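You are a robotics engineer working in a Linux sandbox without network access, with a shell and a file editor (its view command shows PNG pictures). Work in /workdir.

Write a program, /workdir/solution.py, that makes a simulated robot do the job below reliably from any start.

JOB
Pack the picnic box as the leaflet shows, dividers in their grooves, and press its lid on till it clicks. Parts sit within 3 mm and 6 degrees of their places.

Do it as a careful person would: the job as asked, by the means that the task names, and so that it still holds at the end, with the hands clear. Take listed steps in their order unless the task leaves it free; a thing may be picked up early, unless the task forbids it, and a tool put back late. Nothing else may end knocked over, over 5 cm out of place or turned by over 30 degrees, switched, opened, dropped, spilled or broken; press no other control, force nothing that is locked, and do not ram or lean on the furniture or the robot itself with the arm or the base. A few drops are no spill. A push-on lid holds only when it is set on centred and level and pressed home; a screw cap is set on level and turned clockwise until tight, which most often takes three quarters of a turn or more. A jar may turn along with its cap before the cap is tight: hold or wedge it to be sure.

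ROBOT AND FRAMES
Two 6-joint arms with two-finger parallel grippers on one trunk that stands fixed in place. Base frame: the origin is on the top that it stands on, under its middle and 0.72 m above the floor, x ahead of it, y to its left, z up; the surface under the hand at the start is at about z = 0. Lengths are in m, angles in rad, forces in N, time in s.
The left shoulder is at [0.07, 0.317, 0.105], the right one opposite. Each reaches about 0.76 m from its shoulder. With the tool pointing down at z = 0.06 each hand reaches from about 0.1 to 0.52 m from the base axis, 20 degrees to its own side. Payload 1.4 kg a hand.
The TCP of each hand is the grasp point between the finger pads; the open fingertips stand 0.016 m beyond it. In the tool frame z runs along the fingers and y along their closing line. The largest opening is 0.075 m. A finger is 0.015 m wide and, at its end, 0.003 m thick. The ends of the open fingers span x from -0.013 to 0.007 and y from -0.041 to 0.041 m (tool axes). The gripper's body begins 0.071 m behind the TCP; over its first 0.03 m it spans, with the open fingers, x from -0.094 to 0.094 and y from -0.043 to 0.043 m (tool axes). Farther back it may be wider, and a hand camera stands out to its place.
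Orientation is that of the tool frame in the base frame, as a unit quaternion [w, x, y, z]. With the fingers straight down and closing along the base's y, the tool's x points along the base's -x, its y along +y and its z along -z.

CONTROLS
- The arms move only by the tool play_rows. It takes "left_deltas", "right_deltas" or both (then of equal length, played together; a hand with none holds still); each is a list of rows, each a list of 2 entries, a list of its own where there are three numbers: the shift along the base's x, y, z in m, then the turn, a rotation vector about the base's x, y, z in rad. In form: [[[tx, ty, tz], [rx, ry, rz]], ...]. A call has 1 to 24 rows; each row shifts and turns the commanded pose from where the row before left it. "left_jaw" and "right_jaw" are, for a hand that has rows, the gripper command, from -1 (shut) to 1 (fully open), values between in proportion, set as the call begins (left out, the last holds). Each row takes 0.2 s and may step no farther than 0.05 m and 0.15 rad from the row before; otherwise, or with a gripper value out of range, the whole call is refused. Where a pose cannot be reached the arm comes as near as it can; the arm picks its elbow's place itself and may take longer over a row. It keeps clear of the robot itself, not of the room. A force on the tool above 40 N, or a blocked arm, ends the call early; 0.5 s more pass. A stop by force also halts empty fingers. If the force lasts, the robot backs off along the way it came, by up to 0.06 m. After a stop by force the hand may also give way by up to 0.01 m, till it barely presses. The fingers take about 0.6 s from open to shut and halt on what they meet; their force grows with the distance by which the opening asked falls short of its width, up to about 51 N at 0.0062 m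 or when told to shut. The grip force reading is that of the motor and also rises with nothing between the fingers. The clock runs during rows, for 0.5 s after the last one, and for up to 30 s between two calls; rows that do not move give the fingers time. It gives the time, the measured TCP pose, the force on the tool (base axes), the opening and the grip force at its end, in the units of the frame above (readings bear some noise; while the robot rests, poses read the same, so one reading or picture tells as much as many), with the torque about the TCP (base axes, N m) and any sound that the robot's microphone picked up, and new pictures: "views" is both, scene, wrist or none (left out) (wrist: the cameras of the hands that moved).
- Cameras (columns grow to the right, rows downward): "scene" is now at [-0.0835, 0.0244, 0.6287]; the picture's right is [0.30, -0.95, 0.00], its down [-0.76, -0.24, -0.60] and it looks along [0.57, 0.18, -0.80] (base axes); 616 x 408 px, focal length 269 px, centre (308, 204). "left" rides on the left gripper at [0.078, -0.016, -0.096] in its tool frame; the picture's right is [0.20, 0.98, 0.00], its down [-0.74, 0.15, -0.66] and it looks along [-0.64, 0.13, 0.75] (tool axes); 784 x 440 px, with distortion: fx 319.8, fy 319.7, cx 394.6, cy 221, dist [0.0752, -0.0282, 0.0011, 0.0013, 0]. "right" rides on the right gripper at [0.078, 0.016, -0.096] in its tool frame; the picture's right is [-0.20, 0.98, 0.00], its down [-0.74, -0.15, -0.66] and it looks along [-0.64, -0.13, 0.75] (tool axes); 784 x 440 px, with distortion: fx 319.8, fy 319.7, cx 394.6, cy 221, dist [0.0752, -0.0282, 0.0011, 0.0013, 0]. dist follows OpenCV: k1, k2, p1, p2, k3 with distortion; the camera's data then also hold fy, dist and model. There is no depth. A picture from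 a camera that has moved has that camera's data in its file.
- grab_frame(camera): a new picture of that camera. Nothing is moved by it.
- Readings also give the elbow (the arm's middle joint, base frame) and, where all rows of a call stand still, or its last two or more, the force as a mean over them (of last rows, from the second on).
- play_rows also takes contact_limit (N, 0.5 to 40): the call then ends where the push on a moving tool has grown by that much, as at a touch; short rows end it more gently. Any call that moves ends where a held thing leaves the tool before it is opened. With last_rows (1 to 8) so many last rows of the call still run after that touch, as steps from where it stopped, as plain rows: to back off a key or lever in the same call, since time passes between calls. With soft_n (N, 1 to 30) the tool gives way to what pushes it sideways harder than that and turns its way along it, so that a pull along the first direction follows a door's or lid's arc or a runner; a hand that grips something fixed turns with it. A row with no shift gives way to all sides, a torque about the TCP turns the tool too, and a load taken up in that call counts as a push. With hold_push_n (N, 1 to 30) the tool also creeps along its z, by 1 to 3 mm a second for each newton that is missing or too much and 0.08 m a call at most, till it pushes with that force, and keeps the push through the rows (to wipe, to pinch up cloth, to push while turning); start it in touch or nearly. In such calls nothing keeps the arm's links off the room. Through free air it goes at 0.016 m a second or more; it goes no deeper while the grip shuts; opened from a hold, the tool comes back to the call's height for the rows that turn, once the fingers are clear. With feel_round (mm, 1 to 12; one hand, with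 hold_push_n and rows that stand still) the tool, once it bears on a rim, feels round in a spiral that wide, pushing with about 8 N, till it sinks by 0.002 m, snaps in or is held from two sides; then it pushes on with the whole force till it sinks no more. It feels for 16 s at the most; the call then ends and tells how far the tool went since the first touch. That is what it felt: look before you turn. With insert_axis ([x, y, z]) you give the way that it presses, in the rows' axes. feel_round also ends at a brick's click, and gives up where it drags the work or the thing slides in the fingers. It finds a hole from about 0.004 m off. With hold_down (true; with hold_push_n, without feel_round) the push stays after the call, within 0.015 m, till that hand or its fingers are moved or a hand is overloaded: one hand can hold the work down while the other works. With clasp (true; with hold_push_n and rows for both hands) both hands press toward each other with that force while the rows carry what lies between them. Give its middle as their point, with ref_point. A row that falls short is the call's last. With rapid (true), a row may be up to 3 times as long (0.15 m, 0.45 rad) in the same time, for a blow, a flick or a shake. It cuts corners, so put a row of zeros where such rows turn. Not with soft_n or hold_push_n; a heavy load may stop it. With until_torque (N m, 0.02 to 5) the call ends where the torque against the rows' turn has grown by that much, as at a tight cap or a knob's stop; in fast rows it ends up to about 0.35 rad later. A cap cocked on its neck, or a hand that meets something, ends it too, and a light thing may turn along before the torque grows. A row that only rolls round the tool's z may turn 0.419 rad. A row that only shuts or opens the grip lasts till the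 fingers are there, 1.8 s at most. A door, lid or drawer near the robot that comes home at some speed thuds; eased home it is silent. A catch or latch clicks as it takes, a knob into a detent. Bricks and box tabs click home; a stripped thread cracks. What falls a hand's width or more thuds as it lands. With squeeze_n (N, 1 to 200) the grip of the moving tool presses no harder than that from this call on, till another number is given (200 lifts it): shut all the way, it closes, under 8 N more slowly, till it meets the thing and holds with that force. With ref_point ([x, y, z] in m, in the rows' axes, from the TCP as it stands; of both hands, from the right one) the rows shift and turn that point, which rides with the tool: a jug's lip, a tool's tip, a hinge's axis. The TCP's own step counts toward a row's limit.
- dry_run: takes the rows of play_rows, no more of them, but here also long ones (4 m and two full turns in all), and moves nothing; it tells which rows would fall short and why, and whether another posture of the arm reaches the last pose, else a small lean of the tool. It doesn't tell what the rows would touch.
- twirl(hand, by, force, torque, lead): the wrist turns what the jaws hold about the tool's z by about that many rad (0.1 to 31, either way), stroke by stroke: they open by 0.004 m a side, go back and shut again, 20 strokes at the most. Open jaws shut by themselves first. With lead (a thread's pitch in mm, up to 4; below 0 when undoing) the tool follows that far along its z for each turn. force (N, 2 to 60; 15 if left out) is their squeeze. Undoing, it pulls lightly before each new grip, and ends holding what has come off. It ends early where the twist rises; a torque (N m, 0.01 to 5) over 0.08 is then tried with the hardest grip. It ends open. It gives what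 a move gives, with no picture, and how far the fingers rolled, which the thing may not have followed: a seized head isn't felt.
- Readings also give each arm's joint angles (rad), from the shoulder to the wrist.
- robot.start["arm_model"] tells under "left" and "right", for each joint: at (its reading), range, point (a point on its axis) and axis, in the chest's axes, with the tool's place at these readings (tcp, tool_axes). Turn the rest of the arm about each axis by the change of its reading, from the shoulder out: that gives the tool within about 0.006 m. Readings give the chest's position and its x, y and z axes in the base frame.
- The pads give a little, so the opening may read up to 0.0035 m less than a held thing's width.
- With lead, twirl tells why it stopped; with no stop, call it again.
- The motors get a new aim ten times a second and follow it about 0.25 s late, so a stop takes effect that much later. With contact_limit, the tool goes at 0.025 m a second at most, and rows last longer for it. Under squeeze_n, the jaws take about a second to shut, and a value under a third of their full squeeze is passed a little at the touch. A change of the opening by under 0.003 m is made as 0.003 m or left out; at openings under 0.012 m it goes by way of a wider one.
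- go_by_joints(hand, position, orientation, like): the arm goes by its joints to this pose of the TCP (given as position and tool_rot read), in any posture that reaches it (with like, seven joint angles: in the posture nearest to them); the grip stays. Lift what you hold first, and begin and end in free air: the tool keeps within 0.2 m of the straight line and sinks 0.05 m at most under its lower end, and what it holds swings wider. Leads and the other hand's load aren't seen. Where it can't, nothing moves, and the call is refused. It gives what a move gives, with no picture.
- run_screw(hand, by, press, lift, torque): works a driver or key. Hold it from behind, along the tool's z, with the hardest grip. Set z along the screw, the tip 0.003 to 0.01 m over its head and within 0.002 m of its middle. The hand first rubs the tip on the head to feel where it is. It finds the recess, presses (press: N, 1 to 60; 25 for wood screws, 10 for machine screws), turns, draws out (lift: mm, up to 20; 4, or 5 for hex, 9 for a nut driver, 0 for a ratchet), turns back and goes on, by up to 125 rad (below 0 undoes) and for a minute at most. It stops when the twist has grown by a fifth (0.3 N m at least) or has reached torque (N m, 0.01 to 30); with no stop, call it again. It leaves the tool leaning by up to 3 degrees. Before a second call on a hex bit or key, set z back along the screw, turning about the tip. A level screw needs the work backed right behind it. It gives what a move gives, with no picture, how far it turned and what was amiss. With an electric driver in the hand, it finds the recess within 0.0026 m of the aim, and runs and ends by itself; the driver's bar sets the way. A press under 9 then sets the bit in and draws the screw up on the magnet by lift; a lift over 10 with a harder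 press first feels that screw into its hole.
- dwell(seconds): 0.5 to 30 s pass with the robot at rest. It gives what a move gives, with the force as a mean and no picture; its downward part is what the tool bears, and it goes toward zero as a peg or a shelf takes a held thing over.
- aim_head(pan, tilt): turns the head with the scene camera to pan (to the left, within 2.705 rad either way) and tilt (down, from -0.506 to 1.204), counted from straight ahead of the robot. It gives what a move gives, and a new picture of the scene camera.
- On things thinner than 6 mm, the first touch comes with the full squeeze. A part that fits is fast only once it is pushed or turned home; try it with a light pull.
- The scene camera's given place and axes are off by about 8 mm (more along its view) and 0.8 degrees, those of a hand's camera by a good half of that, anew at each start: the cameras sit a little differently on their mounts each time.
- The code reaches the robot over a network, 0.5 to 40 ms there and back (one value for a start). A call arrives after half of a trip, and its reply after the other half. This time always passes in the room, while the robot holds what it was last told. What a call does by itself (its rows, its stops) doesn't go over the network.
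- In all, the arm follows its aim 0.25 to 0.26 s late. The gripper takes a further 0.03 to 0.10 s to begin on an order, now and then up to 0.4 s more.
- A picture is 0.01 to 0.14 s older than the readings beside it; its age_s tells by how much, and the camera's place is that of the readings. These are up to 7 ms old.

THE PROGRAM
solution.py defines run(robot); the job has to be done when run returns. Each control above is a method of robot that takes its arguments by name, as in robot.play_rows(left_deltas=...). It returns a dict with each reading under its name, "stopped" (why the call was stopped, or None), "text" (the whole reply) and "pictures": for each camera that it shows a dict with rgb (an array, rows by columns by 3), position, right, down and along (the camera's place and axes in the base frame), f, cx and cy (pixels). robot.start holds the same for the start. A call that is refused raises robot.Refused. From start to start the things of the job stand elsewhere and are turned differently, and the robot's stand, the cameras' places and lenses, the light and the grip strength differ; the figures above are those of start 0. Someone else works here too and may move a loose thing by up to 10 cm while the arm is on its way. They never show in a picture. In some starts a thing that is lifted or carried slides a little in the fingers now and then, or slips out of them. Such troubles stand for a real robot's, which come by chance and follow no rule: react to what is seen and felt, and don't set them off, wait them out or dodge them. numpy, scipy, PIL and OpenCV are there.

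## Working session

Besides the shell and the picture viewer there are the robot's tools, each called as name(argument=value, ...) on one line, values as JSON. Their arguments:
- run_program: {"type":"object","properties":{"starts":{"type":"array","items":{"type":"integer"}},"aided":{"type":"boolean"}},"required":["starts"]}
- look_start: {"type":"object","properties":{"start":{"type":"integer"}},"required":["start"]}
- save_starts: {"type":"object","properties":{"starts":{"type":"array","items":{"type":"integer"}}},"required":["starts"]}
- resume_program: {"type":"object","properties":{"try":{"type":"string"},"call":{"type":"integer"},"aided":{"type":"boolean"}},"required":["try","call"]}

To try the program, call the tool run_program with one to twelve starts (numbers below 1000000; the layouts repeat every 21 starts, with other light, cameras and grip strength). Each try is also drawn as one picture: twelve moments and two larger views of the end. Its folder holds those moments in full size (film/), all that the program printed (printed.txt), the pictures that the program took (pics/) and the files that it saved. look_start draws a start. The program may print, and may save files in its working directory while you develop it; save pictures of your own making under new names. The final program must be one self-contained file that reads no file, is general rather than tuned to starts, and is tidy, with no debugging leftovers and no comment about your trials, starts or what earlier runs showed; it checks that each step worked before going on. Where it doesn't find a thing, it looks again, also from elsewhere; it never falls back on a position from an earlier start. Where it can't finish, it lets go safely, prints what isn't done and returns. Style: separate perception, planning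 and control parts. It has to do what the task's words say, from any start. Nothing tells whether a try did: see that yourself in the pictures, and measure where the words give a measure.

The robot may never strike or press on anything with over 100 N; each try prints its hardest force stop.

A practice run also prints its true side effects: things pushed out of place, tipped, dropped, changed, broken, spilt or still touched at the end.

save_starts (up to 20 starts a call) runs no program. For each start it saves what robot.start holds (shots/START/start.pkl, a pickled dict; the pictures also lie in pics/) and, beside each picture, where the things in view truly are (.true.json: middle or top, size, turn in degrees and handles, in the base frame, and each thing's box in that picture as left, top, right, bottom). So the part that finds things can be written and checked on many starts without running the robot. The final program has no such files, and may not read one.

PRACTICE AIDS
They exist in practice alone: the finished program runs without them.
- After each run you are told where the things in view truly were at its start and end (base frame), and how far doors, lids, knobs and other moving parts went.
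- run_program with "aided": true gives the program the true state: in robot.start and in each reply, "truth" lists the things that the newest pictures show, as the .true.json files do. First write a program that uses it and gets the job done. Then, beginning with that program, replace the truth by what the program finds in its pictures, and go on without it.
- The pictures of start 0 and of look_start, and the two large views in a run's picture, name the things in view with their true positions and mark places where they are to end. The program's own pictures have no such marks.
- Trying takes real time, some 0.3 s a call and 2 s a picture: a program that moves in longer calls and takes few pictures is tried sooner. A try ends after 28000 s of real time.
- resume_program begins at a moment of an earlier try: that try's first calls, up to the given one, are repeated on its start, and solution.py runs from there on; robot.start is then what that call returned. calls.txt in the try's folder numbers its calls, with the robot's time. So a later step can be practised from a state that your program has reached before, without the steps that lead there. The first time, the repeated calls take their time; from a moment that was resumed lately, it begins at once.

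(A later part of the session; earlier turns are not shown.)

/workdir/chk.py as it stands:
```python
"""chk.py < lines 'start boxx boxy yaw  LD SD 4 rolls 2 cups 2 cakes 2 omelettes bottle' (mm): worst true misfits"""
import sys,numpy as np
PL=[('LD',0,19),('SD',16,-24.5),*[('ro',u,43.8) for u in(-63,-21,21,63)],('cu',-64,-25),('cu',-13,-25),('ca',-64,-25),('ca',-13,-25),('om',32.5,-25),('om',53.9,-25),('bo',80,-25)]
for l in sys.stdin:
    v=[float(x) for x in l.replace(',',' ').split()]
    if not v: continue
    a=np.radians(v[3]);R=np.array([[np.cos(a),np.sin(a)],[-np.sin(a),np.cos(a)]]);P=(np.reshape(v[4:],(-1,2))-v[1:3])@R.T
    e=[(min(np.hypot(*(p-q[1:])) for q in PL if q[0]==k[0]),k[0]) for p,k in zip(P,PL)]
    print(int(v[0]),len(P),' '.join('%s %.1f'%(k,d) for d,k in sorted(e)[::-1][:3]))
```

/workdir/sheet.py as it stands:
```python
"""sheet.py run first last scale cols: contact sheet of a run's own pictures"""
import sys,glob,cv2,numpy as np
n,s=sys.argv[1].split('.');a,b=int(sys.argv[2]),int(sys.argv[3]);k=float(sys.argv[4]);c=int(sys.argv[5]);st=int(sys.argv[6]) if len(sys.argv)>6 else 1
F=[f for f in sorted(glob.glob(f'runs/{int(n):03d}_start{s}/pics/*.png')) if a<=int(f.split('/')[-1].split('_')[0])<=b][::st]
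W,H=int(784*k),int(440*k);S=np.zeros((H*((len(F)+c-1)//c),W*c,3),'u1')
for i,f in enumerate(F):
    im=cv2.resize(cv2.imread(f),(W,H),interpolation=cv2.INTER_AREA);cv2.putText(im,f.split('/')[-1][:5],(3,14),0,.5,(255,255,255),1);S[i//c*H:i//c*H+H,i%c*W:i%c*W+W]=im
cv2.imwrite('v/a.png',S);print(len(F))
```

run_program(starts=[224,225,226,227,228,229,230,231,232,233,234,235])

```text
start 224: the program ran to its end; ended at 660 s after 510 calls; force stops 0; side effects: none; picture: runs/045_start224/film.png
truly, at the start (base frame, m): long divider middle [0.297, 0.021, 0.026], turned -135.0 degrees; short divider middle [0.269, 0.049, 0.026], turned -135.0 degrees; sauce bottle middle [0.163, 0.071, 0.026], turned -135.0 degrees; seaweed rice roll middle [0.639, 0.64, 0.021], turned -82.0 degrees; seaweed rice roll middle [0.541, 0.534, 0.021], turned -135.0 degrees; seaweed rice roll middle [0.395, 0.447, 0.021], turned -108.0 degrees; fluted cup middle [0.324, 0.386, 0.017], turned 139.0 degrees; rice cake middle [0.188, 0.286, 0.016], turned -16.0 degrees; fluted cup middle [0.261, 0.346, 0.015], turned -66.0 degrees; rice cake middle [0.105, 0.151, 0.022], turned -165.0 degrees; omelette slice middle [0.162, -0.001, 0.019], turned 73.0 degrees; omelette slice middle [0.238, 0.116, 0.021], turned 90.0 degrees; snap lid middle [0.654, 0.463, 0.031], turned -135.0 degrees; flags drawer middle [0.437, -0.414, 0.042], slid to 0.0 (shut 0.0, open 0.22); candles drawer middle [0.437, -0.414, -0.098], slid to 0.0 (shut 0.0, open 0.22); picnic lunch kit board middle [0.438, 0.297, 0.009], turned -135.0 degrees
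truly, at the end (base frame, m): seaweed rice roll middle [0.38, 0.165, 0.025], turned 34.0 degrees; long divider middle [0.407, 0.227, 0.027], turned -135.0 degrees; short divider middle [0.365, 0.246, 0.027], turned 135.0 degrees; sauce bottle middle [0.32, 0.201, 0.03], turned -17.0 degrees; seaweed rice roll middle [0.41, 0.195, 0.025], turned -28.0 degrees; seaweed rice roll middle [0.439, 0.225, 0.025], turned 164.0 degrees; seaweed rice roll middle [0.469, 0.255, 0.025], turned -160.0 degrees; fluted cup middle [0.421, 0.303, 0.021], turned 136.0 degrees; rice cake middle [0.42, 0.304, 0.029], turned -64.0 degrees; fluted cup middle [0.386, 0.268, 0.021], turned -142.0 degrees; rice cake middle [0.385, 0.268, 0.029], turned 122.0 degrees; omelette slice middle [0.337, 0.217, 0.025], turned -135.0 degrees; omelette slice middle [0.353, 0.234, 0.025], turned 45.0 degrees; snap lid middle [0.394, 0.24, 0.051], turned -135.0 degrees; picnic box middle [0.394, 0.24, 0.019], turned -135.0 degrees; picnic lunch kit board middle [0.438, 0.297, 0.009], turned -135.0 degrees
truly, parts that move: flags drawer slides from 0 (shut) to 220 (open) mm: 0 at the start, 0 to 0 on the way, 0 at the end; candles drawer slides from 0 (shut) to 220 (open) mm: 0 at the start, 0 to 0 on the way, 0 at the end
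The box is packed and its lid has clicked home.

start 225: the program ran to its end; ended at 700 s after 522 calls; force stops 0; side effects: none; picture: runs/045_start225/film.png
truly, at the start (base frame, m): seaweed rice roll middle [0.662, 0.654, 0.019], turned 165.0 degrees; long divider middle [0.297, 0.021, 0.026], turned -135.0 degrees; short divider middle [0.269, 0.049, 0.026], turned -135.0 degrees; sauce bottle middle [0.198, 0.023, 0.026], turned -51.0 degrees; seaweed rice roll middle [0.524, 0.62, 0.015], turned 72.0 degrees; seaweed rice roll middle [0.541, 0.534, 0.021], turned -135.0 degrees; seaweed rice roll middle [0.405, 0.485, 0.02], turned -154.0 degrees; fluted cup middle [0.361, 0.43, 0.017], turned -67.0 degrees; rice cake middle [0.126, 0.091, 0.022], turned -48.0 degrees; fluted cup middle [0.097, 0.172, 0.017], turned 29.0 degrees; rice cake middle [0.143, 0.336, 0.016], turned 100.0 degrees; omelette slice middle [0.247, 0.156, 0.021], turned -135.0 degrees; omelette slice middle [0.227, 0.097, 0.021], turned 147.0 degrees; snap lid middle [0.654, 0.463, 0.031], turned -135.0 degrees; flags drawer middle [0.437, -0.414, 0.042], slid to 0.0 (shut 0.0, open 0.22); candles drawer middle [0.437, -0.414, -0.098], slid to 0.0 (shut 0.0, open 0.22)
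truly, at the end (base frame, m): seaweed rice roll middle [0.379, 0.163, 0.025], turned 20.0 degrees; long divider middle [0.405, 0.224, 0.027], turned 45.0 degrees; short divider middle [0.363, 0.244, 0.027], turned 135.0 degrees; seaweed rice roll middle [0.407, 0.193, 0.025], turned 23.0 degrees; seaweed rice roll middle [0.436, 0.222, 0.025], turned -176.0 degrees; seaweed rice roll middle [0.466, 0.252, 0.025], turned 44.0 degrees; fluted cup middle [0.42, 0.3, 0.021], turned -42.0 degrees; rice cake middle [0.42, 0.301, 0.029], turned -117.0 degrees; fluted cup middle [0.383, 0.264, 0.021], turned 100.0 degrees; rice cake middle [0.384, 0.263, 0.029], turned 108.0 degrees; omelette slice middle [0.351, 0.231, 0.025], turned -135.0 degrees; omelette slice middle [0.335, 0.217, 0.025], turned -135.0 degrees; snap lid middle [0.392, 0.238, 0.051], turned -135.0 degrees; picnic box middle [0.392, 0.238, 0.019], turned -135.0 degrees; picnic lunch kit board middle [0.438, 0.297, 0.009], turned -135.0 degrees; cupcake middle [0.532, -0.409, 0.192]
truly, parts that move: flags drawer slides from 0 (shut) to 220 (open) mm: 0 at the start, 0 to 0 on the way, 0 at the end; candles drawer slides from 0 (shut) to 220 (open) mm: 0 at the start, 0 to 0 on the way, 0 at the end
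The box is packed and its lid has clicked home.

start 226: the program ran to its end; ended at 750 s after 570 calls; force stops 0; side effects: none; picture: runs/045_start226/film.png
truly, at the start (base frame, m): seaweed rice roll middle [0.479, 0.656, 0.015], turned -109.0 degrees; long divider middle [0.297, 0.021, 0.026], turned -135.0 degrees; short divider middle [0.269, 0.049, 0.026], turned -135.0 degrees; sauce bottle middle [0.175, 0.038, 0.026], turned 83.0 degrees; seaweed rice roll middle [0.646, 0.651, 0.021], turned -86.0 degrees; seaweed rice roll middle [0.541, 0.534, 0.021], turned -135.0 degrees; seaweed rice roll middle [0.457, 0.458, 0.021], turned -137.0 degrees; fluted cup middle [0.262, 0.496, 0.011], turned 84.0 degrees; rice cake middle [0.136, 0.075, 0.022], turned -172.0 degrees; fluted cup middle [0.198, 0.337, 0.011], turned 29.0 degrees; rice cake middle [0.158, 0.191, 0.022], turned 119.0 degrees; omelette slice middle [0.357, -0.035, 0.01], turned -59.0 degrees; omelette slice middle [0.24, 0.082, 0.021], turned -28.0 degrees; snap lid middle [0.684, 0.477, 0.031], turned 135.0 degrees; flags drawer middle [0.437, -0.414, 0.042], slid to 0.0 (shut 0.0, open 0.22); cupcake middle [0.532, -0.409, 0.192]
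truly, at the end (base frame, m): seaweed rice roll middle [0.409, 0.193, 0.025], turned -171.0 degrees; long divider middle [0.407, 0.225, 0.027], turned -135.0 degrees; short divider middle [0.365, 0.245, 0.027], turned 135.0 degrees; sauce bottle middle [0.32, 0.2, 0.03], turned -168.0 degrees; seaweed rice roll middle [0.38, 0.164, 0.025], turned 165.0 degrees; seaweed rice roll middle [0.439, 0.223, 0.025], turned -177.0 degrees; seaweed rice roll middle [0.468, 0.253, 0.025], turned 156.0 degrees; fluted cup middle [0.421, 0.303, 0.021], turned -20.0 degrees; rice cake middle [0.422, 0.301, 0.029], turned -54.0 degrees; fluted cup middle [0.386, 0.266, 0.021], turned 99.0 degrees; rice cake middle [0.386, 0.267, 0.029], turned 109.0 degrees; omelette slice middle [0.337, 0.218, 0.025], turned 44.0 degrees; omelette slice middle [0.353, 0.231, 0.025], turned 48.0 degrees; snap lid middle [0.394, 0.239, 0.051], turned 45.0 degrees; picnic box middle [0.394, 0.239, 0.019], turned -135.0 degrees; picnic lunch kit board middle [0.438, 0.297, 0.009], turned -135.0 degrees
truly, parts that move: flags drawer slides from 0 (shut) to 220 (open) mm: 0 at the start, 0 to 0 on the way, 0 at the end
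Setback with the long divider: it has not found its second groove
Setback with the bottle: stopped in row 5 (left hand): the held thing left the tool; the commanded pose is now the measured one
The bottle has slipped out of the fingers.
The box is packed and its lid has clicked home.

start 227: the program ran to its end; ended at 720 s after 528 calls; force stops 0; side effects: none; picture: runs/045_start227/film.png
truly, at the start (base frame, m): seaweed rice roll middle [0.27, 0.362, 0.021], turned 54.0 degrees; long divider middle [0.445, -0.325, 0.026], turned -90.0 degrees; short divider middle [0.405, -0.325, 0.026], turned -90.0 degrees; sauce bottle middle [0.337, -0.366, 0.026], turned 145.0 degrees; seaweed rice roll middle [0.139, 0.209, 0.015], turned -65.0 degrees; seaweed rice roll middle [0.232, 0.15, 0.021], turned 53.0 degrees; fluted cup middle [0.109, 0.028, 0.011], turned 128.0 degrees; rice cake middle [0.161, -0.26, 0.016], turned -130.0 degrees; fluted cup middle [0.257, -0.263, 0.017], turned -84.0 degrees; rice cake middle [0.249, -0.382, 0.022], turned -164.0 degrees; omelette slice middle [0.315, -0.265, 0.021], turned -90.0 degrees; omelette slice middle [0.313, -0.458, 0.015], turned 91.0 degrees; snap lid middle [0.385, 0.24, 0.031], turned -90.0 degrees; picnic box middle [0.36, -0.102, 0.019], turned -90.0 degrees; picnic lunch kit board middle [0.35, -0.03, 0.009], turned -90.0 degrees; teal class t-shirt middle [0.303, 0.534, 0.032], its own corners (two of the hem, then the upper outer ends) [[0.224, 0.53, 0.001], [0.296, 0.538, 0.001], [0.352, 0.436, 0.001], [0.248, 0.611, 0.001]], the middle of its top edge [0.387, 0.512, 0.005], 21% lying open
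truly, at the end (base frame, m): seaweed rice roll middle [0.402, -0.123, 0.025], turned 96.0 degrees; long divider middle [0.378, -0.102, 0.027], turned 90.0 degrees; short divider middle [0.334, -0.118, 0.027], turned 180.0 degrees; sauce bottle middle [0.335, -0.181, 0.03], turned -98.0 degrees; seaweed rice roll middle [0.403, -0.165, 0.025], turned 174.0 degrees; seaweed rice roll middle [0.402, -0.04, 0.025], turned -173.0 degrees; seaweed rice roll middle [0.402, -0.081, 0.025], turned 15.0 degrees; fluted cup middle [0.335, -0.038, 0.021], turned 152.0 degrees; rice cake middle [0.335, -0.039, 0.029], turned -69.0 degrees; fluted cup middle [0.335, -0.089, 0.021], turned -13.0 degrees; rice cake middle [0.335, -0.09, 0.029], turned -8.0 degrees; omelette slice middle [0.334, -0.134, 0.025], turned -90.0 degrees; omelette slice middle [0.333, -0.156, 0.025], turned 90.0 degrees; snap lid middle [0.359, -0.102, 0.051], turned -90.0 degrees; teal class t-shirt middle [0.303, 0.534, 0.032], its own corners (two of the hem, then the upper outer ends) [[0.224, 0.53, 0.001], [0.296, 0.538, 0.001], [0.352, 0.436, 0.001], [0.248, 0.611, 0.001]], the middle of its top edge [0.387, 0.512, 0.005], 21% lying open; picnic box middle [0.359, -0.102, 0.019], turned -90.0 degrees
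Setback with the roll: it was something else
The box is packed and its lid has clicked home.

start 228: the program ran to its end; ended at 758 s after 572 calls; force stops 0; side effects: none; picture: runs/045_start228/film.png
truly, at the start (base frame, m): seaweed rice roll middle [0.67, 0.65, 0.018], turned -149.0 degrees; long divider middle [0.297, 0.021, 0.026], turned -135.0 degrees; short divider middle [0.269, 0.049, 0.026], turned -135.0 degrees; sauce bottle middle [0.163, 0.071, 0.026], turned -135.0 degrees; seaweed rice roll middle [0.438, 0.725, 0.015], turned 77.0 degrees; seaweed rice roll middle [0.559, 0.53, 0.021], turned -16.0 degrees; seaweed rice roll middle [0.356, 0.593, 0.015], turned 151.0 degrees; fluted cup middle [0.389, 0.434, 0.017], turned -118.0 degrees; rice cake middle [0.129, 0.163, 0.022], turned 137.0 degrees; fluted cup middle [0.248, 0.378, 0.011], turned 148.0 degrees; rice cake middle [0.192, 0.443, 0.016], turned -87.0 degrees; omelette slice middle [0.108, 0.022, 0.015], turned 80.0 degrees; omelette slice middle [0.257, 0.104, 0.021], turned -3.0 degrees; snap lid middle [0.654, 0.463, 0.031], turned -135.0 degrees; flags drawer middle [0.437, -0.414, 0.042], slid to 0.0 (shut 0.0, open 0.22); candles drawer middle [0.437, -0.414, -0.098], slid to 0.0 (shut 0.0, open 0.22)
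truly, at the end (base frame, m): seaweed rice roll middle [0.381, 0.166, 0.025], turned 150.0 degrees; long divider middle [0.407, 0.226, 0.027], turned -135.0 degrees; short divider middle [0.365, 0.245, 0.027], turned 135.0 degrees; sauce bottle middle [0.321, 0.201, 0.03], turned -18.0 degrees; seaweed rice roll middle [0.41, 0.194, 0.025], turned -10.0 degrees; seaweed rice roll middle [0.44, 0.224, 0.025], turned -71.0 degrees; seaweed rice roll middle [0.469, 0.254, 0.025], turned 81.0 degrees; fluted cup middle [0.421, 0.303, 0.021], turned 9.0 degrees; rice cake middle [0.421, 0.305, 0.029], turned 141.0 degrees; fluted cup middle [0.387, 0.266, 0.021], turned -125.0 degrees; rice cake middle [0.387, 0.268, 0.029], turned 122.0 degrees; omelette slice middle [0.338, 0.22, 0.025], turned -135.0 degrees; omelette slice middle [0.355, 0.233, 0.025], turned -132.0 degrees; snap lid middle [0.394, 0.239, 0.051], turned -135.0 degrees; picnic box middle [0.394, 0.239, 0.019], turned -135.0 degrees; picnic lunch kit board middle [0.438, 0.297, 0.009], turned -135.0 degrees
truly, parts that move: flags drawer slides from 0 (shut) to 220 (open) mm: 0 at the start, 0 to 0 on the way, 0 at the end; candles drawer slides from 0 (shut) to 220 (open) mm: 0 at the start, 0 to 0 on the way, 0 at the end
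Setback with the roll: the hand does not get where it should
Setback with the roll: stopped in row 1 (left hand): the held thing left the tool; the commanded pose is now the measured one
The roll has slipped out of the fingers.
Setback with the roll: the roll is not where it was
Setback with the pink cake: the pink cake is not where it was
The box is packed and its lid has clicked home.

start 229: the program ran to its end; ended at 779 s after 589 calls; force stops 0; side effects: none; picture: runs/045_start229/film.png
truly, at the start (base frame, m): seaweed rice roll middle [0.656, 0.658, 0.019], turned 125.0 degrees; long divider middle [0.297, 0.021, 0.026], turned -135.0 degrees; short divider middle [0.269, 0.049, 0.026], turned -135.0 degrees; sauce bottle middle [0.177, 0.042, 0.026], turned -38.0 degrees; seaweed rice roll middle [0.452, 0.65, 0.015], turned -83.0 degrees; seaweed rice roll middle [0.526, 0.544, 0.021], turned 51.0 degrees; seaweed rice roll middle [0.315, 0.432, 0.015], turned 137.0 degrees; fluted cup middle [0.236, 0.512, 0.011], turned 53.0 degrees; rice cake middle [0.242, 0.385, 0.016], turned -122.0 degrees; fluted cup middle [0.137, 0.248, 0.011], turned 60.0 degrees; rice cake middle [0.161, 0.346, 0.016], turned 174.0 degrees; omelette slice middle [0.338, -0.008, 0.021], turned 112.0 degrees; omelette slice middle [0.262, 0.132, 0.021], turned 22.0 degrees; snap lid middle [0.741, 0.49, 0.03], turned 142.0 degrees; flags drawer middle [0.437, -0.414, 0.042], slid to 0.0 (shut 0.0, open 0.22); candles drawer middle [0.437, -0.414, -0.098], slid to 0.0 (shut 0.0, open 0.22)
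truly, at the end (base frame, m): seaweed rice roll middle [0.381, 0.165, 0.025], turned -63.0 degrees; long divider middle [0.407, 0.227, 0.027], turned -135.0 degrees; short divider middle [0.365, 0.246, 0.027], turned 135.0 degrees; sauce bottle middle [0.321, 0.202, 0.03], turned 82.0 degrees; seaweed rice roll middle [0.411, 0.194, 0.025], turned -138.0 degrees; seaweed rice roll middle [0.439, 0.225, 0.025], turned -12.0 degrees; seaweed rice roll middle [0.469, 0.255, 0.025], turned 68.0 degrees; fluted cup middle [0.422, 0.303, 0.021], turned -1.0 degrees; rice cake middle [0.422, 0.304, 0.029], turned 118.0 degrees; fluted cup middle [0.386, 0.267, 0.021], turned 162.0 degrees; rice cake middle [0.386, 0.268, 0.029], turned -26.0 degrees; omelette slice middle [0.338, 0.218, 0.025], turned -135.0 degrees; omelette slice middle [0.354, 0.234, 0.025], turned 46.0 degrees; snap lid middle [0.394, 0.24, 0.051], turned -135.0 degrees; picnic box middle [0.394, 0.24, 0.019], turned -135.0 degrees; picnic lunch kit board middle [0.438, 0.297, 0.009], turned -135.0 degrees
truly, parts that move: flags drawer slides from 0 (shut) to 220 (open) mm: 0 at the start, 0 to 0 on the way, 0 at the end; candles drawer slides from 0 (shut) to 220 (open) mm: 0 at the start, 0 to 0 on the way, 0 at the end
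Setback with the roll: it is not seen in the fingers
The roll has slipped out of the fingers.
Setback with the roll: no grip reaches it
Setback with the blue cup: stopped in row 3 (left hand): the held thing left the tool; the commanded pose is now the measured one
The blue cup has slipped out of the fingers.
Setback with the lid: the lid is not where it was
The box is packed and its lid has clicked home.

start 230: the program ran to its end; ended at 836 s after 625 calls; force stops 0; side effects: none; picture: runs/045_start230/film.png
truly, at the start (base frame, m): seaweed rice roll middle [0.735, 0.595, 0.015], turned 48.0 degrees; long divider middle [0.297, 0.021, 0.026], turned -135.0 degrees; short divider middle [0.269, 0.049, 0.026], turned -135.0 degrees; sauce bottle middle [0.189, 0.032, 0.026], turned -52.0 degrees; seaweed rice roll middle [0.544, 0.55, 0.021], turned 136.0 degrees; seaweed rice roll middle [0.495, 0.583, 0.019], turned -26.0 degrees; seaweed rice roll middle [0.33, 0.548, 0.015], turned -58.0 degrees; fluted cup middle [0.36, 0.405, 0.017], turned 73.0 degrees; rice cake middle [0.132, 0.191, 0.022], turned -74.0 degrees; fluted cup middle [0.24, 0.415, 0.011], turned -109.0 degrees; rice cake middle [0.259, 0.192, 0.022], turned 34.0 degrees; omelette slice middle [0.116, 0.013, 0.015], turned -155.0 degrees; omelette slice middle [0.339, -0.041, 0.015], turned -25.0 degrees; snap lid middle [0.654, 0.463, 0.031], turned -135.0 degrees; flags drawer middle [0.437, -0.414, 0.042], slid to 0.0 (shut 0.0, open 0.22); candles drawer middle [0.437, -0.414, -0.098], slid to 0.0 (shut 0.0, open 0.22)
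truly, at the end (base frame, m): seaweed rice roll middle [0.437, 0.223, 0.025], turned 148.0 degrees; long divider middle [0.405, 0.223, 0.027], turned -135.0 degrees; short divider middle [0.363, 0.243, 0.027], turned 135.0 degrees; sauce bottle middle [0.317, 0.199, 0.03], turned 59.0 degrees; seaweed rice roll middle [0.378, 0.162, 0.024], turned 95.0 degrees; seaweed rice roll middle [0.467, 0.25, 0.025], turned -123.0 degrees; seaweed rice roll middle [0.408, 0.192, 0.025], turned 83.0 degrees; fluted cup middle [0.419, 0.3, 0.021], turned 0.0 degrees; rice cake middle [0.419, 0.3, 0.029], turned 142.0 degrees; fluted cup middle [0.383, 0.264, 0.021], turned -50.0 degrees; rice cake middle [0.384, 0.263, 0.029], turned 129.0 degrees; omelette slice middle [0.352, 0.23, 0.025], turned 45.0 degrees; omelette slice middle [0.336, 0.216, 0.025], turned 45.0 degrees; snap lid middle [0.392, 0.237, 0.051], turned -135.0 degrees; picnic box middle [0.392, 0.237, 0.019], turned -135.0 degrees; picnic lunch kit board middle [0.438, 0.297, 0.009], turned -135.0 degrees
truly, parts that move: flags drawer slides from 0 (shut) to 220 (open) mm: 0 at the start, 0 to 0 on the way, 0 at the end; candles drawer slides from 0 (shut) to 220 (open) mm: 0 at the start, 0 to 0 on the way, 0 at the end
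Setback with the roll: the roll is not where it was
Setback with the lid: the hand does not get where it should
Setback with the lid: the hand does not get where it should
Setback with the lid: the hand does not get where it should
Setback with the lid: the hand does not get where it should
Setback with the lid: the hand does not get where it should
Setback with the lid: the hand does not get where it should
Setback with the roll: something lies on the spot
The box is packed and its lid has clicked home.

start 231: the program ran to its end; ended at 735 s after 562 calls; force stops 0; side effects: none; picture: runs/045_start231/film.png
truly, at the start (base frame, m): seaweed rice roll middle [0.581, 0.628, 0.021], turned -61.0 degrees; long divider middle [0.297, 0.021, 0.026], turned -135.0 degrees; short divider middle [0.269, 0.049, 0.026], turned -135.0 degrees; sauce bottle middle [0.186, 0.083, 0.026], turned 171.0 degrees; seaweed rice roll middle [0.475, 0.709, 0.015], turned 137.0 degrees; seaweed rice roll middle [0.559, 0.523, 0.021], turned -31.0 degrees; seaweed rice roll middle [0.259, 0.474, 0.015], turned 163.0 degrees; fluted cup middle [0.466, 0.401, 0.017], turned 26.0 degrees; rice cake middle [0.087, 0.117, 0.022], turned -107.0 degrees; fluted cup middle [0.293, 0.407, 0.011], turned -159.0 degrees; rice cake middle [0.226, 0.321, 0.016], turned -31.0 degrees; omelette slice middle [0.365, -0.004, 0.019], turned 5.0 degrees; omelette slice middle [0.155, -0.021, 0.01], turned -142.0 degrees; snap lid middle [0.728, 0.484, 0.031], turned -54.0 degrees; flags drawer middle [0.437, -0.414, 0.042], slid to 0.0 (shut 0.0, open 0.22); candles drawer middle [0.437, -0.414, -0.098], slid to 0.0 (shut 0.0, open 0.22)
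truly, at the end (base frame, m): seaweed rice roll middle [0.408, 0.194, 0.025], turned -92.0 degrees; long divider middle [0.405, 0.226, 0.027], turned -135.0 degrees; short divider middle [0.363, 0.246, 0.027], turned 136.0 degrees; sauce bottle middle [0.319, 0.2, 0.03], turned -82.0 degrees; seaweed rice roll middle [0.438, 0.223, 0.025], turned 58.0 degrees; seaweed rice roll middle [0.466, 0.254, 0.025], turned -90.0 degrees; seaweed rice roll middle [0.379, 0.163, 0.025], turned 135.0 degrees; fluted cup middle [0.419, 0.303, 0.021], turned 43.0 degrees; rice cake middle [0.419, 0.304, 0.029], turned -134.0 degrees; fluted cup middle [0.383, 0.267, 0.021], turned 140.0 degrees; rice cake middle [0.383, 0.267, 0.029], turned -103.0 degrees; omelette slice middle [0.337, 0.218, 0.025], turned 45.0 degrees; omelette slice middle [0.352, 0.233, 0.025], turned -134.0 degrees; snap lid middle [0.392, 0.24, 0.051], turned -135.0 degrees; picnic box middle [0.392, 0.24, 0.019], turned -135.0 degrees; picnic lunch kit board middle [0.438, 0.297, 0.009], turned -135.0 degrees
truly, parts that move: flags drawer slides from 0 (shut) to 220 (open) mm: 0 at the start, 0 to 0 on the way, 0 at the end; candles drawer slides from 0 (shut) to 220 (open) mm: 0 at the start, 0 to 0 on the way, 0 at the end
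Setback with the roll: the roll is not where it was
Setback with the lid: stopped in row 5 (left hand): the held thing left the tool; the commanded pose is now the measured one
The lid has slipped out of the fingers.
The box is packed and its lid has clicked home.

start 232: the program ran to its end; ended at 752 s after 540 calls; force stops 0; side effects: none; picture: runs/045_start232/film.png
truly, at the start (base frame, m): seaweed rice roll middle [0.61, 0.596, 0.021], turned 89.0 degrees; long divider middle [0.297, 0.021, 0.026], turned -135.0 degrees; short divider middle [0.269, 0.049, 0.026], turned -135.0 degrees; sauce bottle middle [0.256, 0.08, 0.026], turned -147.0 degrees; seaweed rice roll middle [0.544, 0.695, 0.015], turned 108.0 degrees; seaweed rice roll middle [0.21, 0.397, 0.015], turned -78.0 degrees; seaweed rice roll middle [0.372, 0.492, 0.015], turned 126.0 degrees; fluted cup middle [0.402, 0.414, 0.017], turned -162.0 degrees; fluted cup middle [0.194, 0.203, 0.017], turned -78.0 degrees; rice cake middle [0.038, 0.128, 0.016], turned 38.0 degrees; omelette slice middle [0.179, 0.01, 0.021], turned -56.0 degrees; omelette slice middle [0.114, 0.019, 0.015], turned 149.0 degrees; snap lid middle [0.654, 0.463, 0.031], turned -135.0 degrees; flags drawer middle [0.437, -0.414, 0.042], slid to 0.0 (shut 0.0, open 0.22); candles drawer middle [0.437, -0.414, -0.098], slid to 0.0 (shut 0.0, open 0.22); cake plate middle [0.556, -0.433, 0.176], turned -45.0 degrees
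truly, at the end (base frame, m): seaweed rice roll middle [0.379, 0.162, 0.025], turned -161.0 degrees; long divider middle [0.406, 0.224, 0.027], turned 45.0 degrees; short divider middle [0.364, 0.244, 0.027], turned 135.0 degrees; sauce bottle middle [0.318, 0.199, 0.03], turned -55.0 degrees; seaweed rice roll middle [0.408, 0.193, 0.025], turned -160.0 degrees; seaweed rice roll middle [0.467, 0.251, 0.025], turned -120.0 degrees; seaweed rice roll middle [0.438, 0.223, 0.025], turned -94.0 degrees; fluted cup middle [0.42, 0.302, 0.021], turned -131.0 degrees; rice cake middle [0.42, 0.302, 0.029], turned 5.0 degrees; fluted cup middle [0.384, 0.266, 0.021], turned 41.0 degrees; rice cake middle [0.384, 0.265, 0.029], turned 39.0 degrees; omelette slice middle [0.337, 0.215, 0.025], turned 45.0 degrees; omelette slice middle [0.351, 0.233, 0.025], turned -136.0 degrees; snap lid middle [0.393, 0.238, 0.051], turned -135.0 degrees; picnic box middle [0.393, 0.238, 0.019], turned -135.0 degrees; picnic lunch kit board middle [0.438, 0.297, 0.009], turned -135.0 degrees
truly, parts that move: flags drawer slides from 0 (shut) to 220 (open) mm: 0 at the start, 0 to 0 on the way, 0 at the end; candles drawer slides from 0 (shut) to 220 (open) mm: 0 at the start, 0 to 0 on the way, 0 at the end
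The box is packed and its lid has clicked home.

start 233: the program ran to its end; ended at 655 s after 480 calls; force stops 0; side effects: none; picture: runs/045_start233/film.png
truly, at the start (base frame, m): seaweed rice roll middle [0.457, 0.667, 0.015], turned 99.0 degrees; long divider middle [0.297, 0.021, 0.026], turned -135.0 degrees; short divider middle [0.269, 0.049, 0.026], turned -135.0 degrees; sauce bottle middle [0.124, 0.015, 0.02], turned -61.0 degrees; seaweed rice roll middle [0.515, 0.715, 0.015], turned -158.0 degrees; seaweed rice roll middle [0.508, 0.548, 0.021], turned 129.0 degrees; seaweed rice roll middle [0.433, 0.453, 0.021], turned -159.0 degrees; fluted cup middle [0.313, 0.514, 0.011], turned -128.0 degrees; rice cake middle [0.152, 0.342, 0.016], turned -76.0 degrees; fluted cup middle [0.236, 0.396, 0.011], turned -152.0 degrees; rice cake middle [0.066, 0.087, 0.018], turned -122.0 degrees; omelette slice middle [0.331, -0.028, 0.02], turned 7.0 degrees; omelette slice middle [0.174, 0.091, 0.021], turned -33.0 degrees; snap lid middle [0.654, 0.463, 0.031], turned -135.0 degrees; flags drawer middle [0.437, -0.414, 0.042], slid to 0.0 (shut 0.0, open 0.22); candles drawer middle [0.437, -0.414, -0.098], slid to 0.0 (shut 0.0, open 0.22)
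truly, at the end (base frame, m): seaweed rice roll middle [0.41, 0.193, 0.025], turned 38.0 degrees; long divider middle [0.408, 0.225, 0.027], turned -135.0 degrees; short divider middle [0.366, 0.245, 0.027], turned 135.0 degrees; sauce bottle middle [0.32, 0.199, 0.03], turned 153.0 degrees; seaweed rice roll middle [0.381, 0.163, 0.025], turned -28.0 degrees; seaweed rice roll middle [0.441, 0.222, 0.025], turned -95.0 degrees; seaweed rice roll middle [0.47, 0.251, 0.025], turned 128.0 degrees; fluted cup middle [0.422, 0.301, 0.021], turned 142.0 degrees; rice cake middle [0.422, 0.299, 0.029], turned 74.0 degrees; fluted cup middle [0.386, 0.266, 0.021], turned -162.0 degrees; rice cake middle [0.384, 0.266, 0.029], turned 139.0 degrees; omelette slice middle [0.339, 0.217, 0.025], turned 45.0 degrees; omelette slice middle [0.354, 0.233, 0.025], turned -134.0 degrees; snap lid middle [0.395, 0.239, 0.051], turned -135.0 degrees; picnic box middle [0.395, 0.239, 0.019], turned -135.0 degrees; picnic lunch kit board middle [0.438, 0.297, 0.009], turned -135.0 degrees
truly, parts that move: flags drawer slides from 0 (shut) to 220 (open) mm: 0 at the start, 0 to 0 on the way, 0 at the end; candles drawer slides from 0 (shut) to 220 (open) mm: 0 at the start, 0 to 0 on the way, 0 at the end
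Setback with the omelette: stopped in row 3 (left hand): the held thing left the tool; the commanded pose is now the measured one
The box is packed and its lid has clicked home.

start 234: the program ran to its end; ended at 742 s after 544 calls; force stops 0; side effects: none; picture: runs/045_start234/film.png
truly, at the start (base frame, m): seaweed rice roll middle [0.622, 0.701, 0.018], turned -69.0 degrees; long divider middle [0.297, 0.021, 0.026], turned -135.0 degrees; short divider middle [0.269, 0.049, 0.026], turned -135.0 degrees; sauce bottle middle [0.357, -0.022, 0.02], turned 137.0 degrees; seaweed rice roll middle [0.525, 0.668, 0.015], turned -142.0 degrees; seaweed rice roll middle [0.287, 0.355, 0.021], turned 97.0 degrees; seaweed rice roll middle [0.355, 0.545, 0.015], turned -34.0 degrees; fluted cup middle [0.466, 0.401, 0.017], turned -24.0 degrees; rice cake middle [0.092, 0.132, 0.022], turned 64.0 degrees; fluted cup middle [0.268, 0.282, 0.017], turned 139.0 degrees; rice cake middle [0.168, 0.19, 0.022], turned -139.0 degrees; omelette slice middle [0.218, 0.071, 0.021], turned -150.0 degrees; omelette slice middle [0.302, -0.09, 0.01], turned 130.0 degrees; snap lid middle [0.687, 0.441, 0.031], turned 38.0 degrees; flags drawer middle [0.437, -0.414, 0.042], slid to 0.0 (shut 0.0, open 0.22); cupcake middle [0.532, -0.409, 0.192]
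truly, at the end (base frame, m): seaweed rice roll middle [0.38, 0.165, 0.025], turned 134.0 degrees; long divider middle [0.407, 0.225, 0.027], turned 45.0 degrees; short divider middle [0.365, 0.245, 0.027], turned -45.0 degrees; sauce bottle middle [0.319, 0.2, 0.03], turned -133.0 degrees; seaweed rice roll middle [0.409, 0.193, 0.025], turned 72.0 degrees; seaweed rice roll middle [0.469, 0.254, 0.025], turned 49.0 degrees; seaweed rice roll middle [0.438, 0.223, 0.025], turned -85.0 degrees; fluted cup middle [0.421, 0.302, 0.021], turned 0.0 degrees; rice cake middle [0.42, 0.301, 0.029], turned -149.0 degrees; fluted cup middle [0.386, 0.266, 0.021], turned -174.0 degrees; rice cake middle [0.386, 0.266, 0.029], turned 103.0 degrees; omelette slice middle [0.353, 0.233, 0.025], turned -134.0 degrees; omelette slice middle [0.337, 0.218, 0.025], turned -134.0 degrees; snap lid middle [0.393, 0.239, 0.051], turned 45.0 degrees; picnic box middle [0.393, 0.239, 0.019], turned -135.0 degrees; picnic lunch kit board middle [0.438, 0.297, 0.009], turned -135.0 degrees
truly, parts that move: flags drawer slides from 0 (shut) to 220 (open) mm: 0 at the start, 0 to 0 on the way, 0 at the end
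Setback with the roll: the arm would be overstretched
The box is packed and its lid has clicked home.

start 235: the program ran to its end; ended at 751 s after 548 calls; force stops 0; side effects: none; picture: runs/045_start235/film.png
truly, at the start (base frame, m): seaweed rice roll middle [0.471, 0.632, 0.015], turned 173.0 degrees; long divider middle [0.297, 0.021, 0.026], turned -135.0 degrees; short divider middle [0.269, 0.049, 0.026], turned -135.0 degrees; sauce bottle middle [0.145, -0.015, 0.01], turned 130.0 degrees; seaweed rice roll middle [0.612, 0.682, 0.021], turned 57.0 degrees; seaweed rice roll middle [0.541, 0.534, 0.021], turned -135.0 degrees; seaweed rice roll middle [0.266, 0.481, 0.015], turned -107.0 degrees; fluted cup middle [0.358, 0.423, 0.017], turned -167.0 degrees; rice cake middle [0.165, 0.349, 0.016], turned 100.0 degrees; fluted cup middle [0.243, 0.391, 0.011], turned 67.0 degrees; rice cake middle [0.103, 0.161, 0.022], turned 174.0 degrees; omelette slice middle [0.26, 0.168, 0.021], turned -27.0 degrees; omelette slice middle [0.328, -0.032, 0.02], turned -142.0 degrees; snap lid middle [0.704, 0.487, 0.031], turned 144.0 degrees; flags drawer middle [0.437, -0.414, 0.042], slid to 0.0 (shut 0.0, open 0.22); candles drawer middle [0.437, -0.414, -0.098], slid to 0.0 (shut 0.0, open 0.22)
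truly, at the end (base frame, m): seaweed rice roll middle [0.439, 0.224, 0.025], turned 61.0 degrees; long divider middle [0.407, 0.226, 0.027], turned -135.0 degrees; short divider middle [0.365, 0.245, 0.027], turned 136.0 degrees; sauce bottle middle [0.32, 0.201, 0.03], turned -13.0 degrees; seaweed rice roll middle [0.381, 0.165, 0.025], turned -64.0 degrees; seaweed rice roll middle [0.41, 0.193, 0.025], turned -6.0 degrees; seaweed rice roll middle [0.469, 0.254, 0.025], turned 168.0 degrees; fluted cup middle [0.421, 0.303, 0.021], turned -59.0 degrees; rice cake middle [0.421, 0.303, 0.029], turned -96.0 degrees; fluted cup middle [0.385, 0.266, 0.021], turned 148.0 degrees; rice cake middle [0.385, 0.265, 0.029], turned 3.0 degrees; omelette slice middle [0.354, 0.233, 0.025], turned -133.0 degrees; omelette slice middle [0.338, 0.218, 0.025], turned 45.0 degrees; snap lid middle [0.394, 0.239, 0.051], turned 45.0 degrees; picnic box middle [0.394, 0.239, 0.019], turned -135.0 degrees; picnic lunch kit board middle [0.438, 0.297, 0.009], turned -135.0 degrees
truly, parts that move: flags drawer slides from 0 (shut) to 220 (open) mm: 0 at the start, 0 to 0 on the way, 0 at the end; candles drawer slides from 0 (shut) to 220 (open) mm: 0 at the start, 0 to 0 on the way, 0 at the end
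Setback with the pink cake: the pink cake is not where it was
The box is packed and its lid has clicked home.
```

```bash
cd /workdir && python3 chk.py <<'E'
224 394 240 -135 407,227 365,246 380,165 410,195 439,225 469,255 421,303 386,268 420,304 385,268 337,217 353,234 320,201
225 392 238 -135 405,224 363,244 379,163 407,193 436,222 466,252 420,300 383,264 420,301 384,263 351,231 335,217
226 394 239 -135 407,225 365,245 409,193 380,164 439,223 468,253 421,303 386,266 422,301 386,267 337,218 353,231 320,200
227 359 -102 -90 378,-102 334,-118 402,-123 403,-165 402,-40 402,-81 335,-38 335,-89 335,-39 335,-90 334,-134 333,-156 335,-181
228 394 239 -135 407,226 365,245 381,166 410,194 440,224 469,254 421,303 387,266 421,305 387,268 338,220 355,233 321,201
229 394 240 -135 407,227 365,246 381,165 411,194 439,225 469,255 422,303 386,267 422,304 386,268 338,218 354,234 321,202
230 392 237 -135 405,223 363,243 437,223 378,162 467,250 408,192 419,300 383,264 419,300 384,263 352,230 336,216 317,199
231 392 240 -135 405,226 363,246 408,194 438,223 466,254 379,163 419,303 383,267 419,304 383,267 337,218 352,233 319,200
232 393 238 -135 406,224 364,244 379,162 408,193 467,251 438,223 420,302 384,266 420,302 384,265 337,215 351,233 318,199
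233 395 239 -135 408,225 366,245 410,193 381,163 441,222 470,251 422,301 386,266 422,299 384,266 339,217 354,233 320,199
234 393 239 -135 407,225 365,245 380,165 409,193 469,254 438,223 421,302 386,266 420,301 386,266 353,233 337,218 319,200
235 394 239 -135 407,226 365,245 439,224 381,165 410,193 469,254 421,303 385,266 421,303 385,265 354,233 338,218 320,201
E
ls runs/045_start225/film | tail -5; ls runs/045_start225/pics | grep png | tail -16 | tr '\n' ' '
```

```text
224 13 om 2.8 ca 1.9 ro 1.5
225 12 ca 1.9 ro 1.8 om 1.7
226 13 om 2.7 ro 1.6 om 1.3
227 13 ca 1.4 ca 1.4 bo 1.4
228 13 ca 3.1 ca 2.6 ro 2.6
229 13 om 1.6 bo 1.5 ro 1.5
230 13 ro 2.3 om 1.8 bo 1.2
231 13 om 1.8 om 1.8 bo 1.7
232 13 om 2.6 ro 1.6 ro 1.4
233 13 ca 3.0 ca 2.5 ro 1.7
234 13 ro 1.6 ro 1.5 cu 1.5
235 13 ro 1.6 ro 1.5 ro 1.4
07_288s.png
08_358s.png
09_442s.png
10_609s.png
11_700s.png
521_left.png 524_left.png 527_left.png 530_left.png 532_left.png 537_left.png 539_left.png 542_left.png 545_left.png 548_left.png 550_left.png 556_left.png 558_left.png 560_left.png 562_left.png 568_left.png 
```

View /workdir/runs/045_start225/film.png

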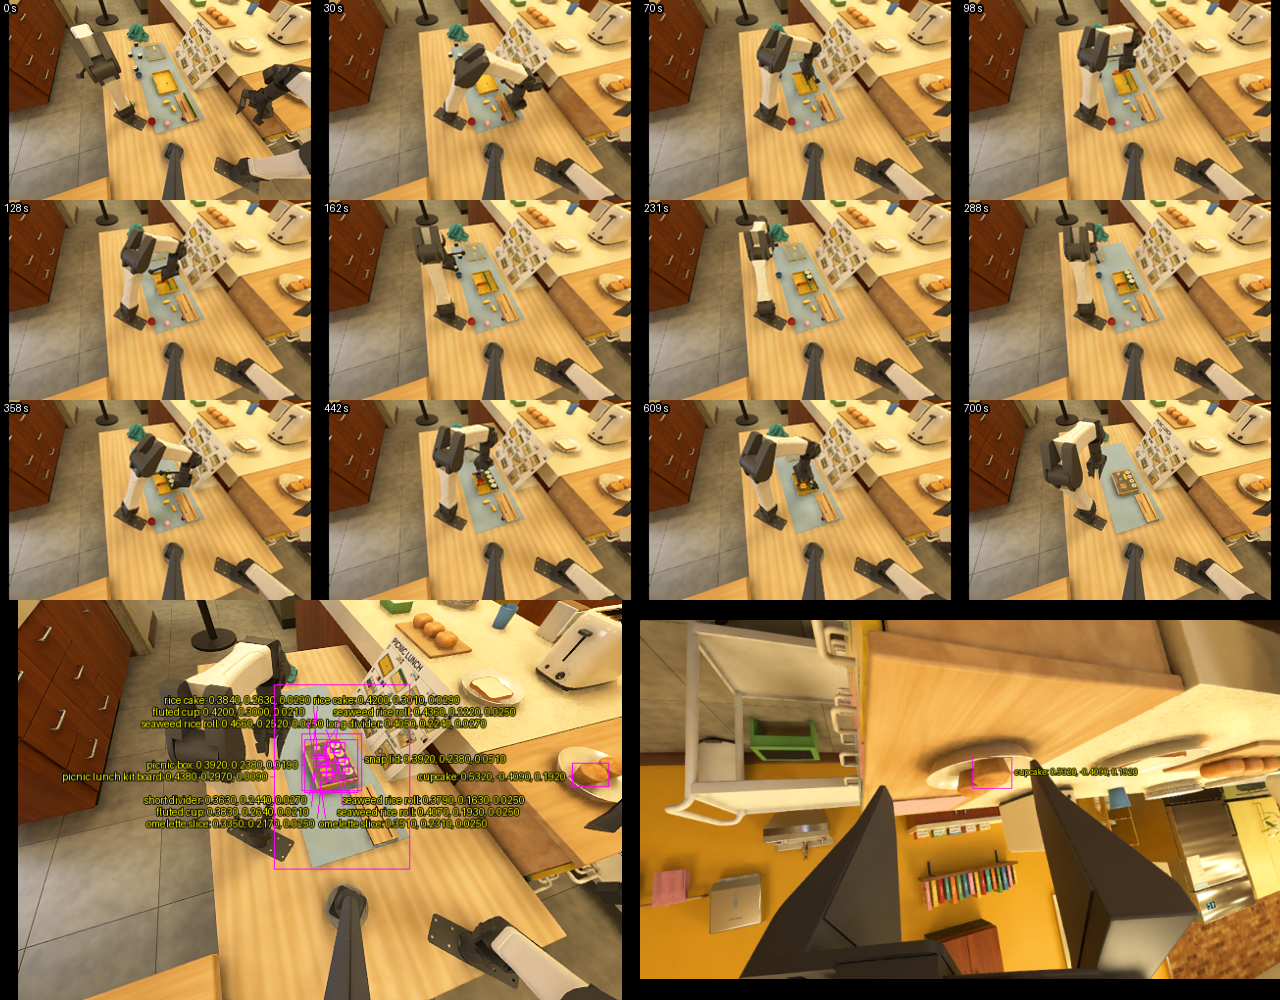

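```bash
cd /workdir && python3 - <<'E'
import cv2,numpy as np
D='runs/045_start225/pics/'
a=[cv2.imread(D+'%d_left.png'%n) for n in(539,542,545,568)]
cv2.imwrite('v/b.png',np.vstack([np.hstack(a[:2]),np.hstack(a[2:])]))
E
python3 sheet.py 45.230 232 330 .33 6; ls ev | tail -5; python3 ev.py -s $(ls -t ev | head -1 | sed 's/.pkl//')
```

```text
30
s0.pkl
s1.pkl
s2.pkl
s3.pkl
s4.pkl
## leaf/workdir/ev.py:37: RuntimeWarning: Mean of empty slice.
  print(' ',k[:5],len(v),'sup %.3f snug %.3f wide %.3f'%tuple(v.mean(0)),'<.75: %.3f'%(v[:,0]<.75).mean(),end=';')
numpy/_core/_methods.py:144: RuntimeWarning: invalid value encountered in scalar divide
  ret = ret.dtype.type(ret / rcount)
Traceback (most recent call last):
  File "/workdir/ev.py", line 47, in <module>
    if sys.argv[1]=='-s': [summary(t) for t in sys.argv[2:]];sys.exit()
                           ~~~~~~~^^^
  File "/workdir/ev.py", line 37, in summary
    print(' ',k[:5],len(v),'sup %.3f snug %.3f wide %.3f'%tuple(v.mean(0)),'<.75: %.3f'%(v[:,0]<.75).mean(),end=';')
                                                          ~~~~~^^^^^^^^^^^
TypeError: 'numpy.float64' object is not iterable
```

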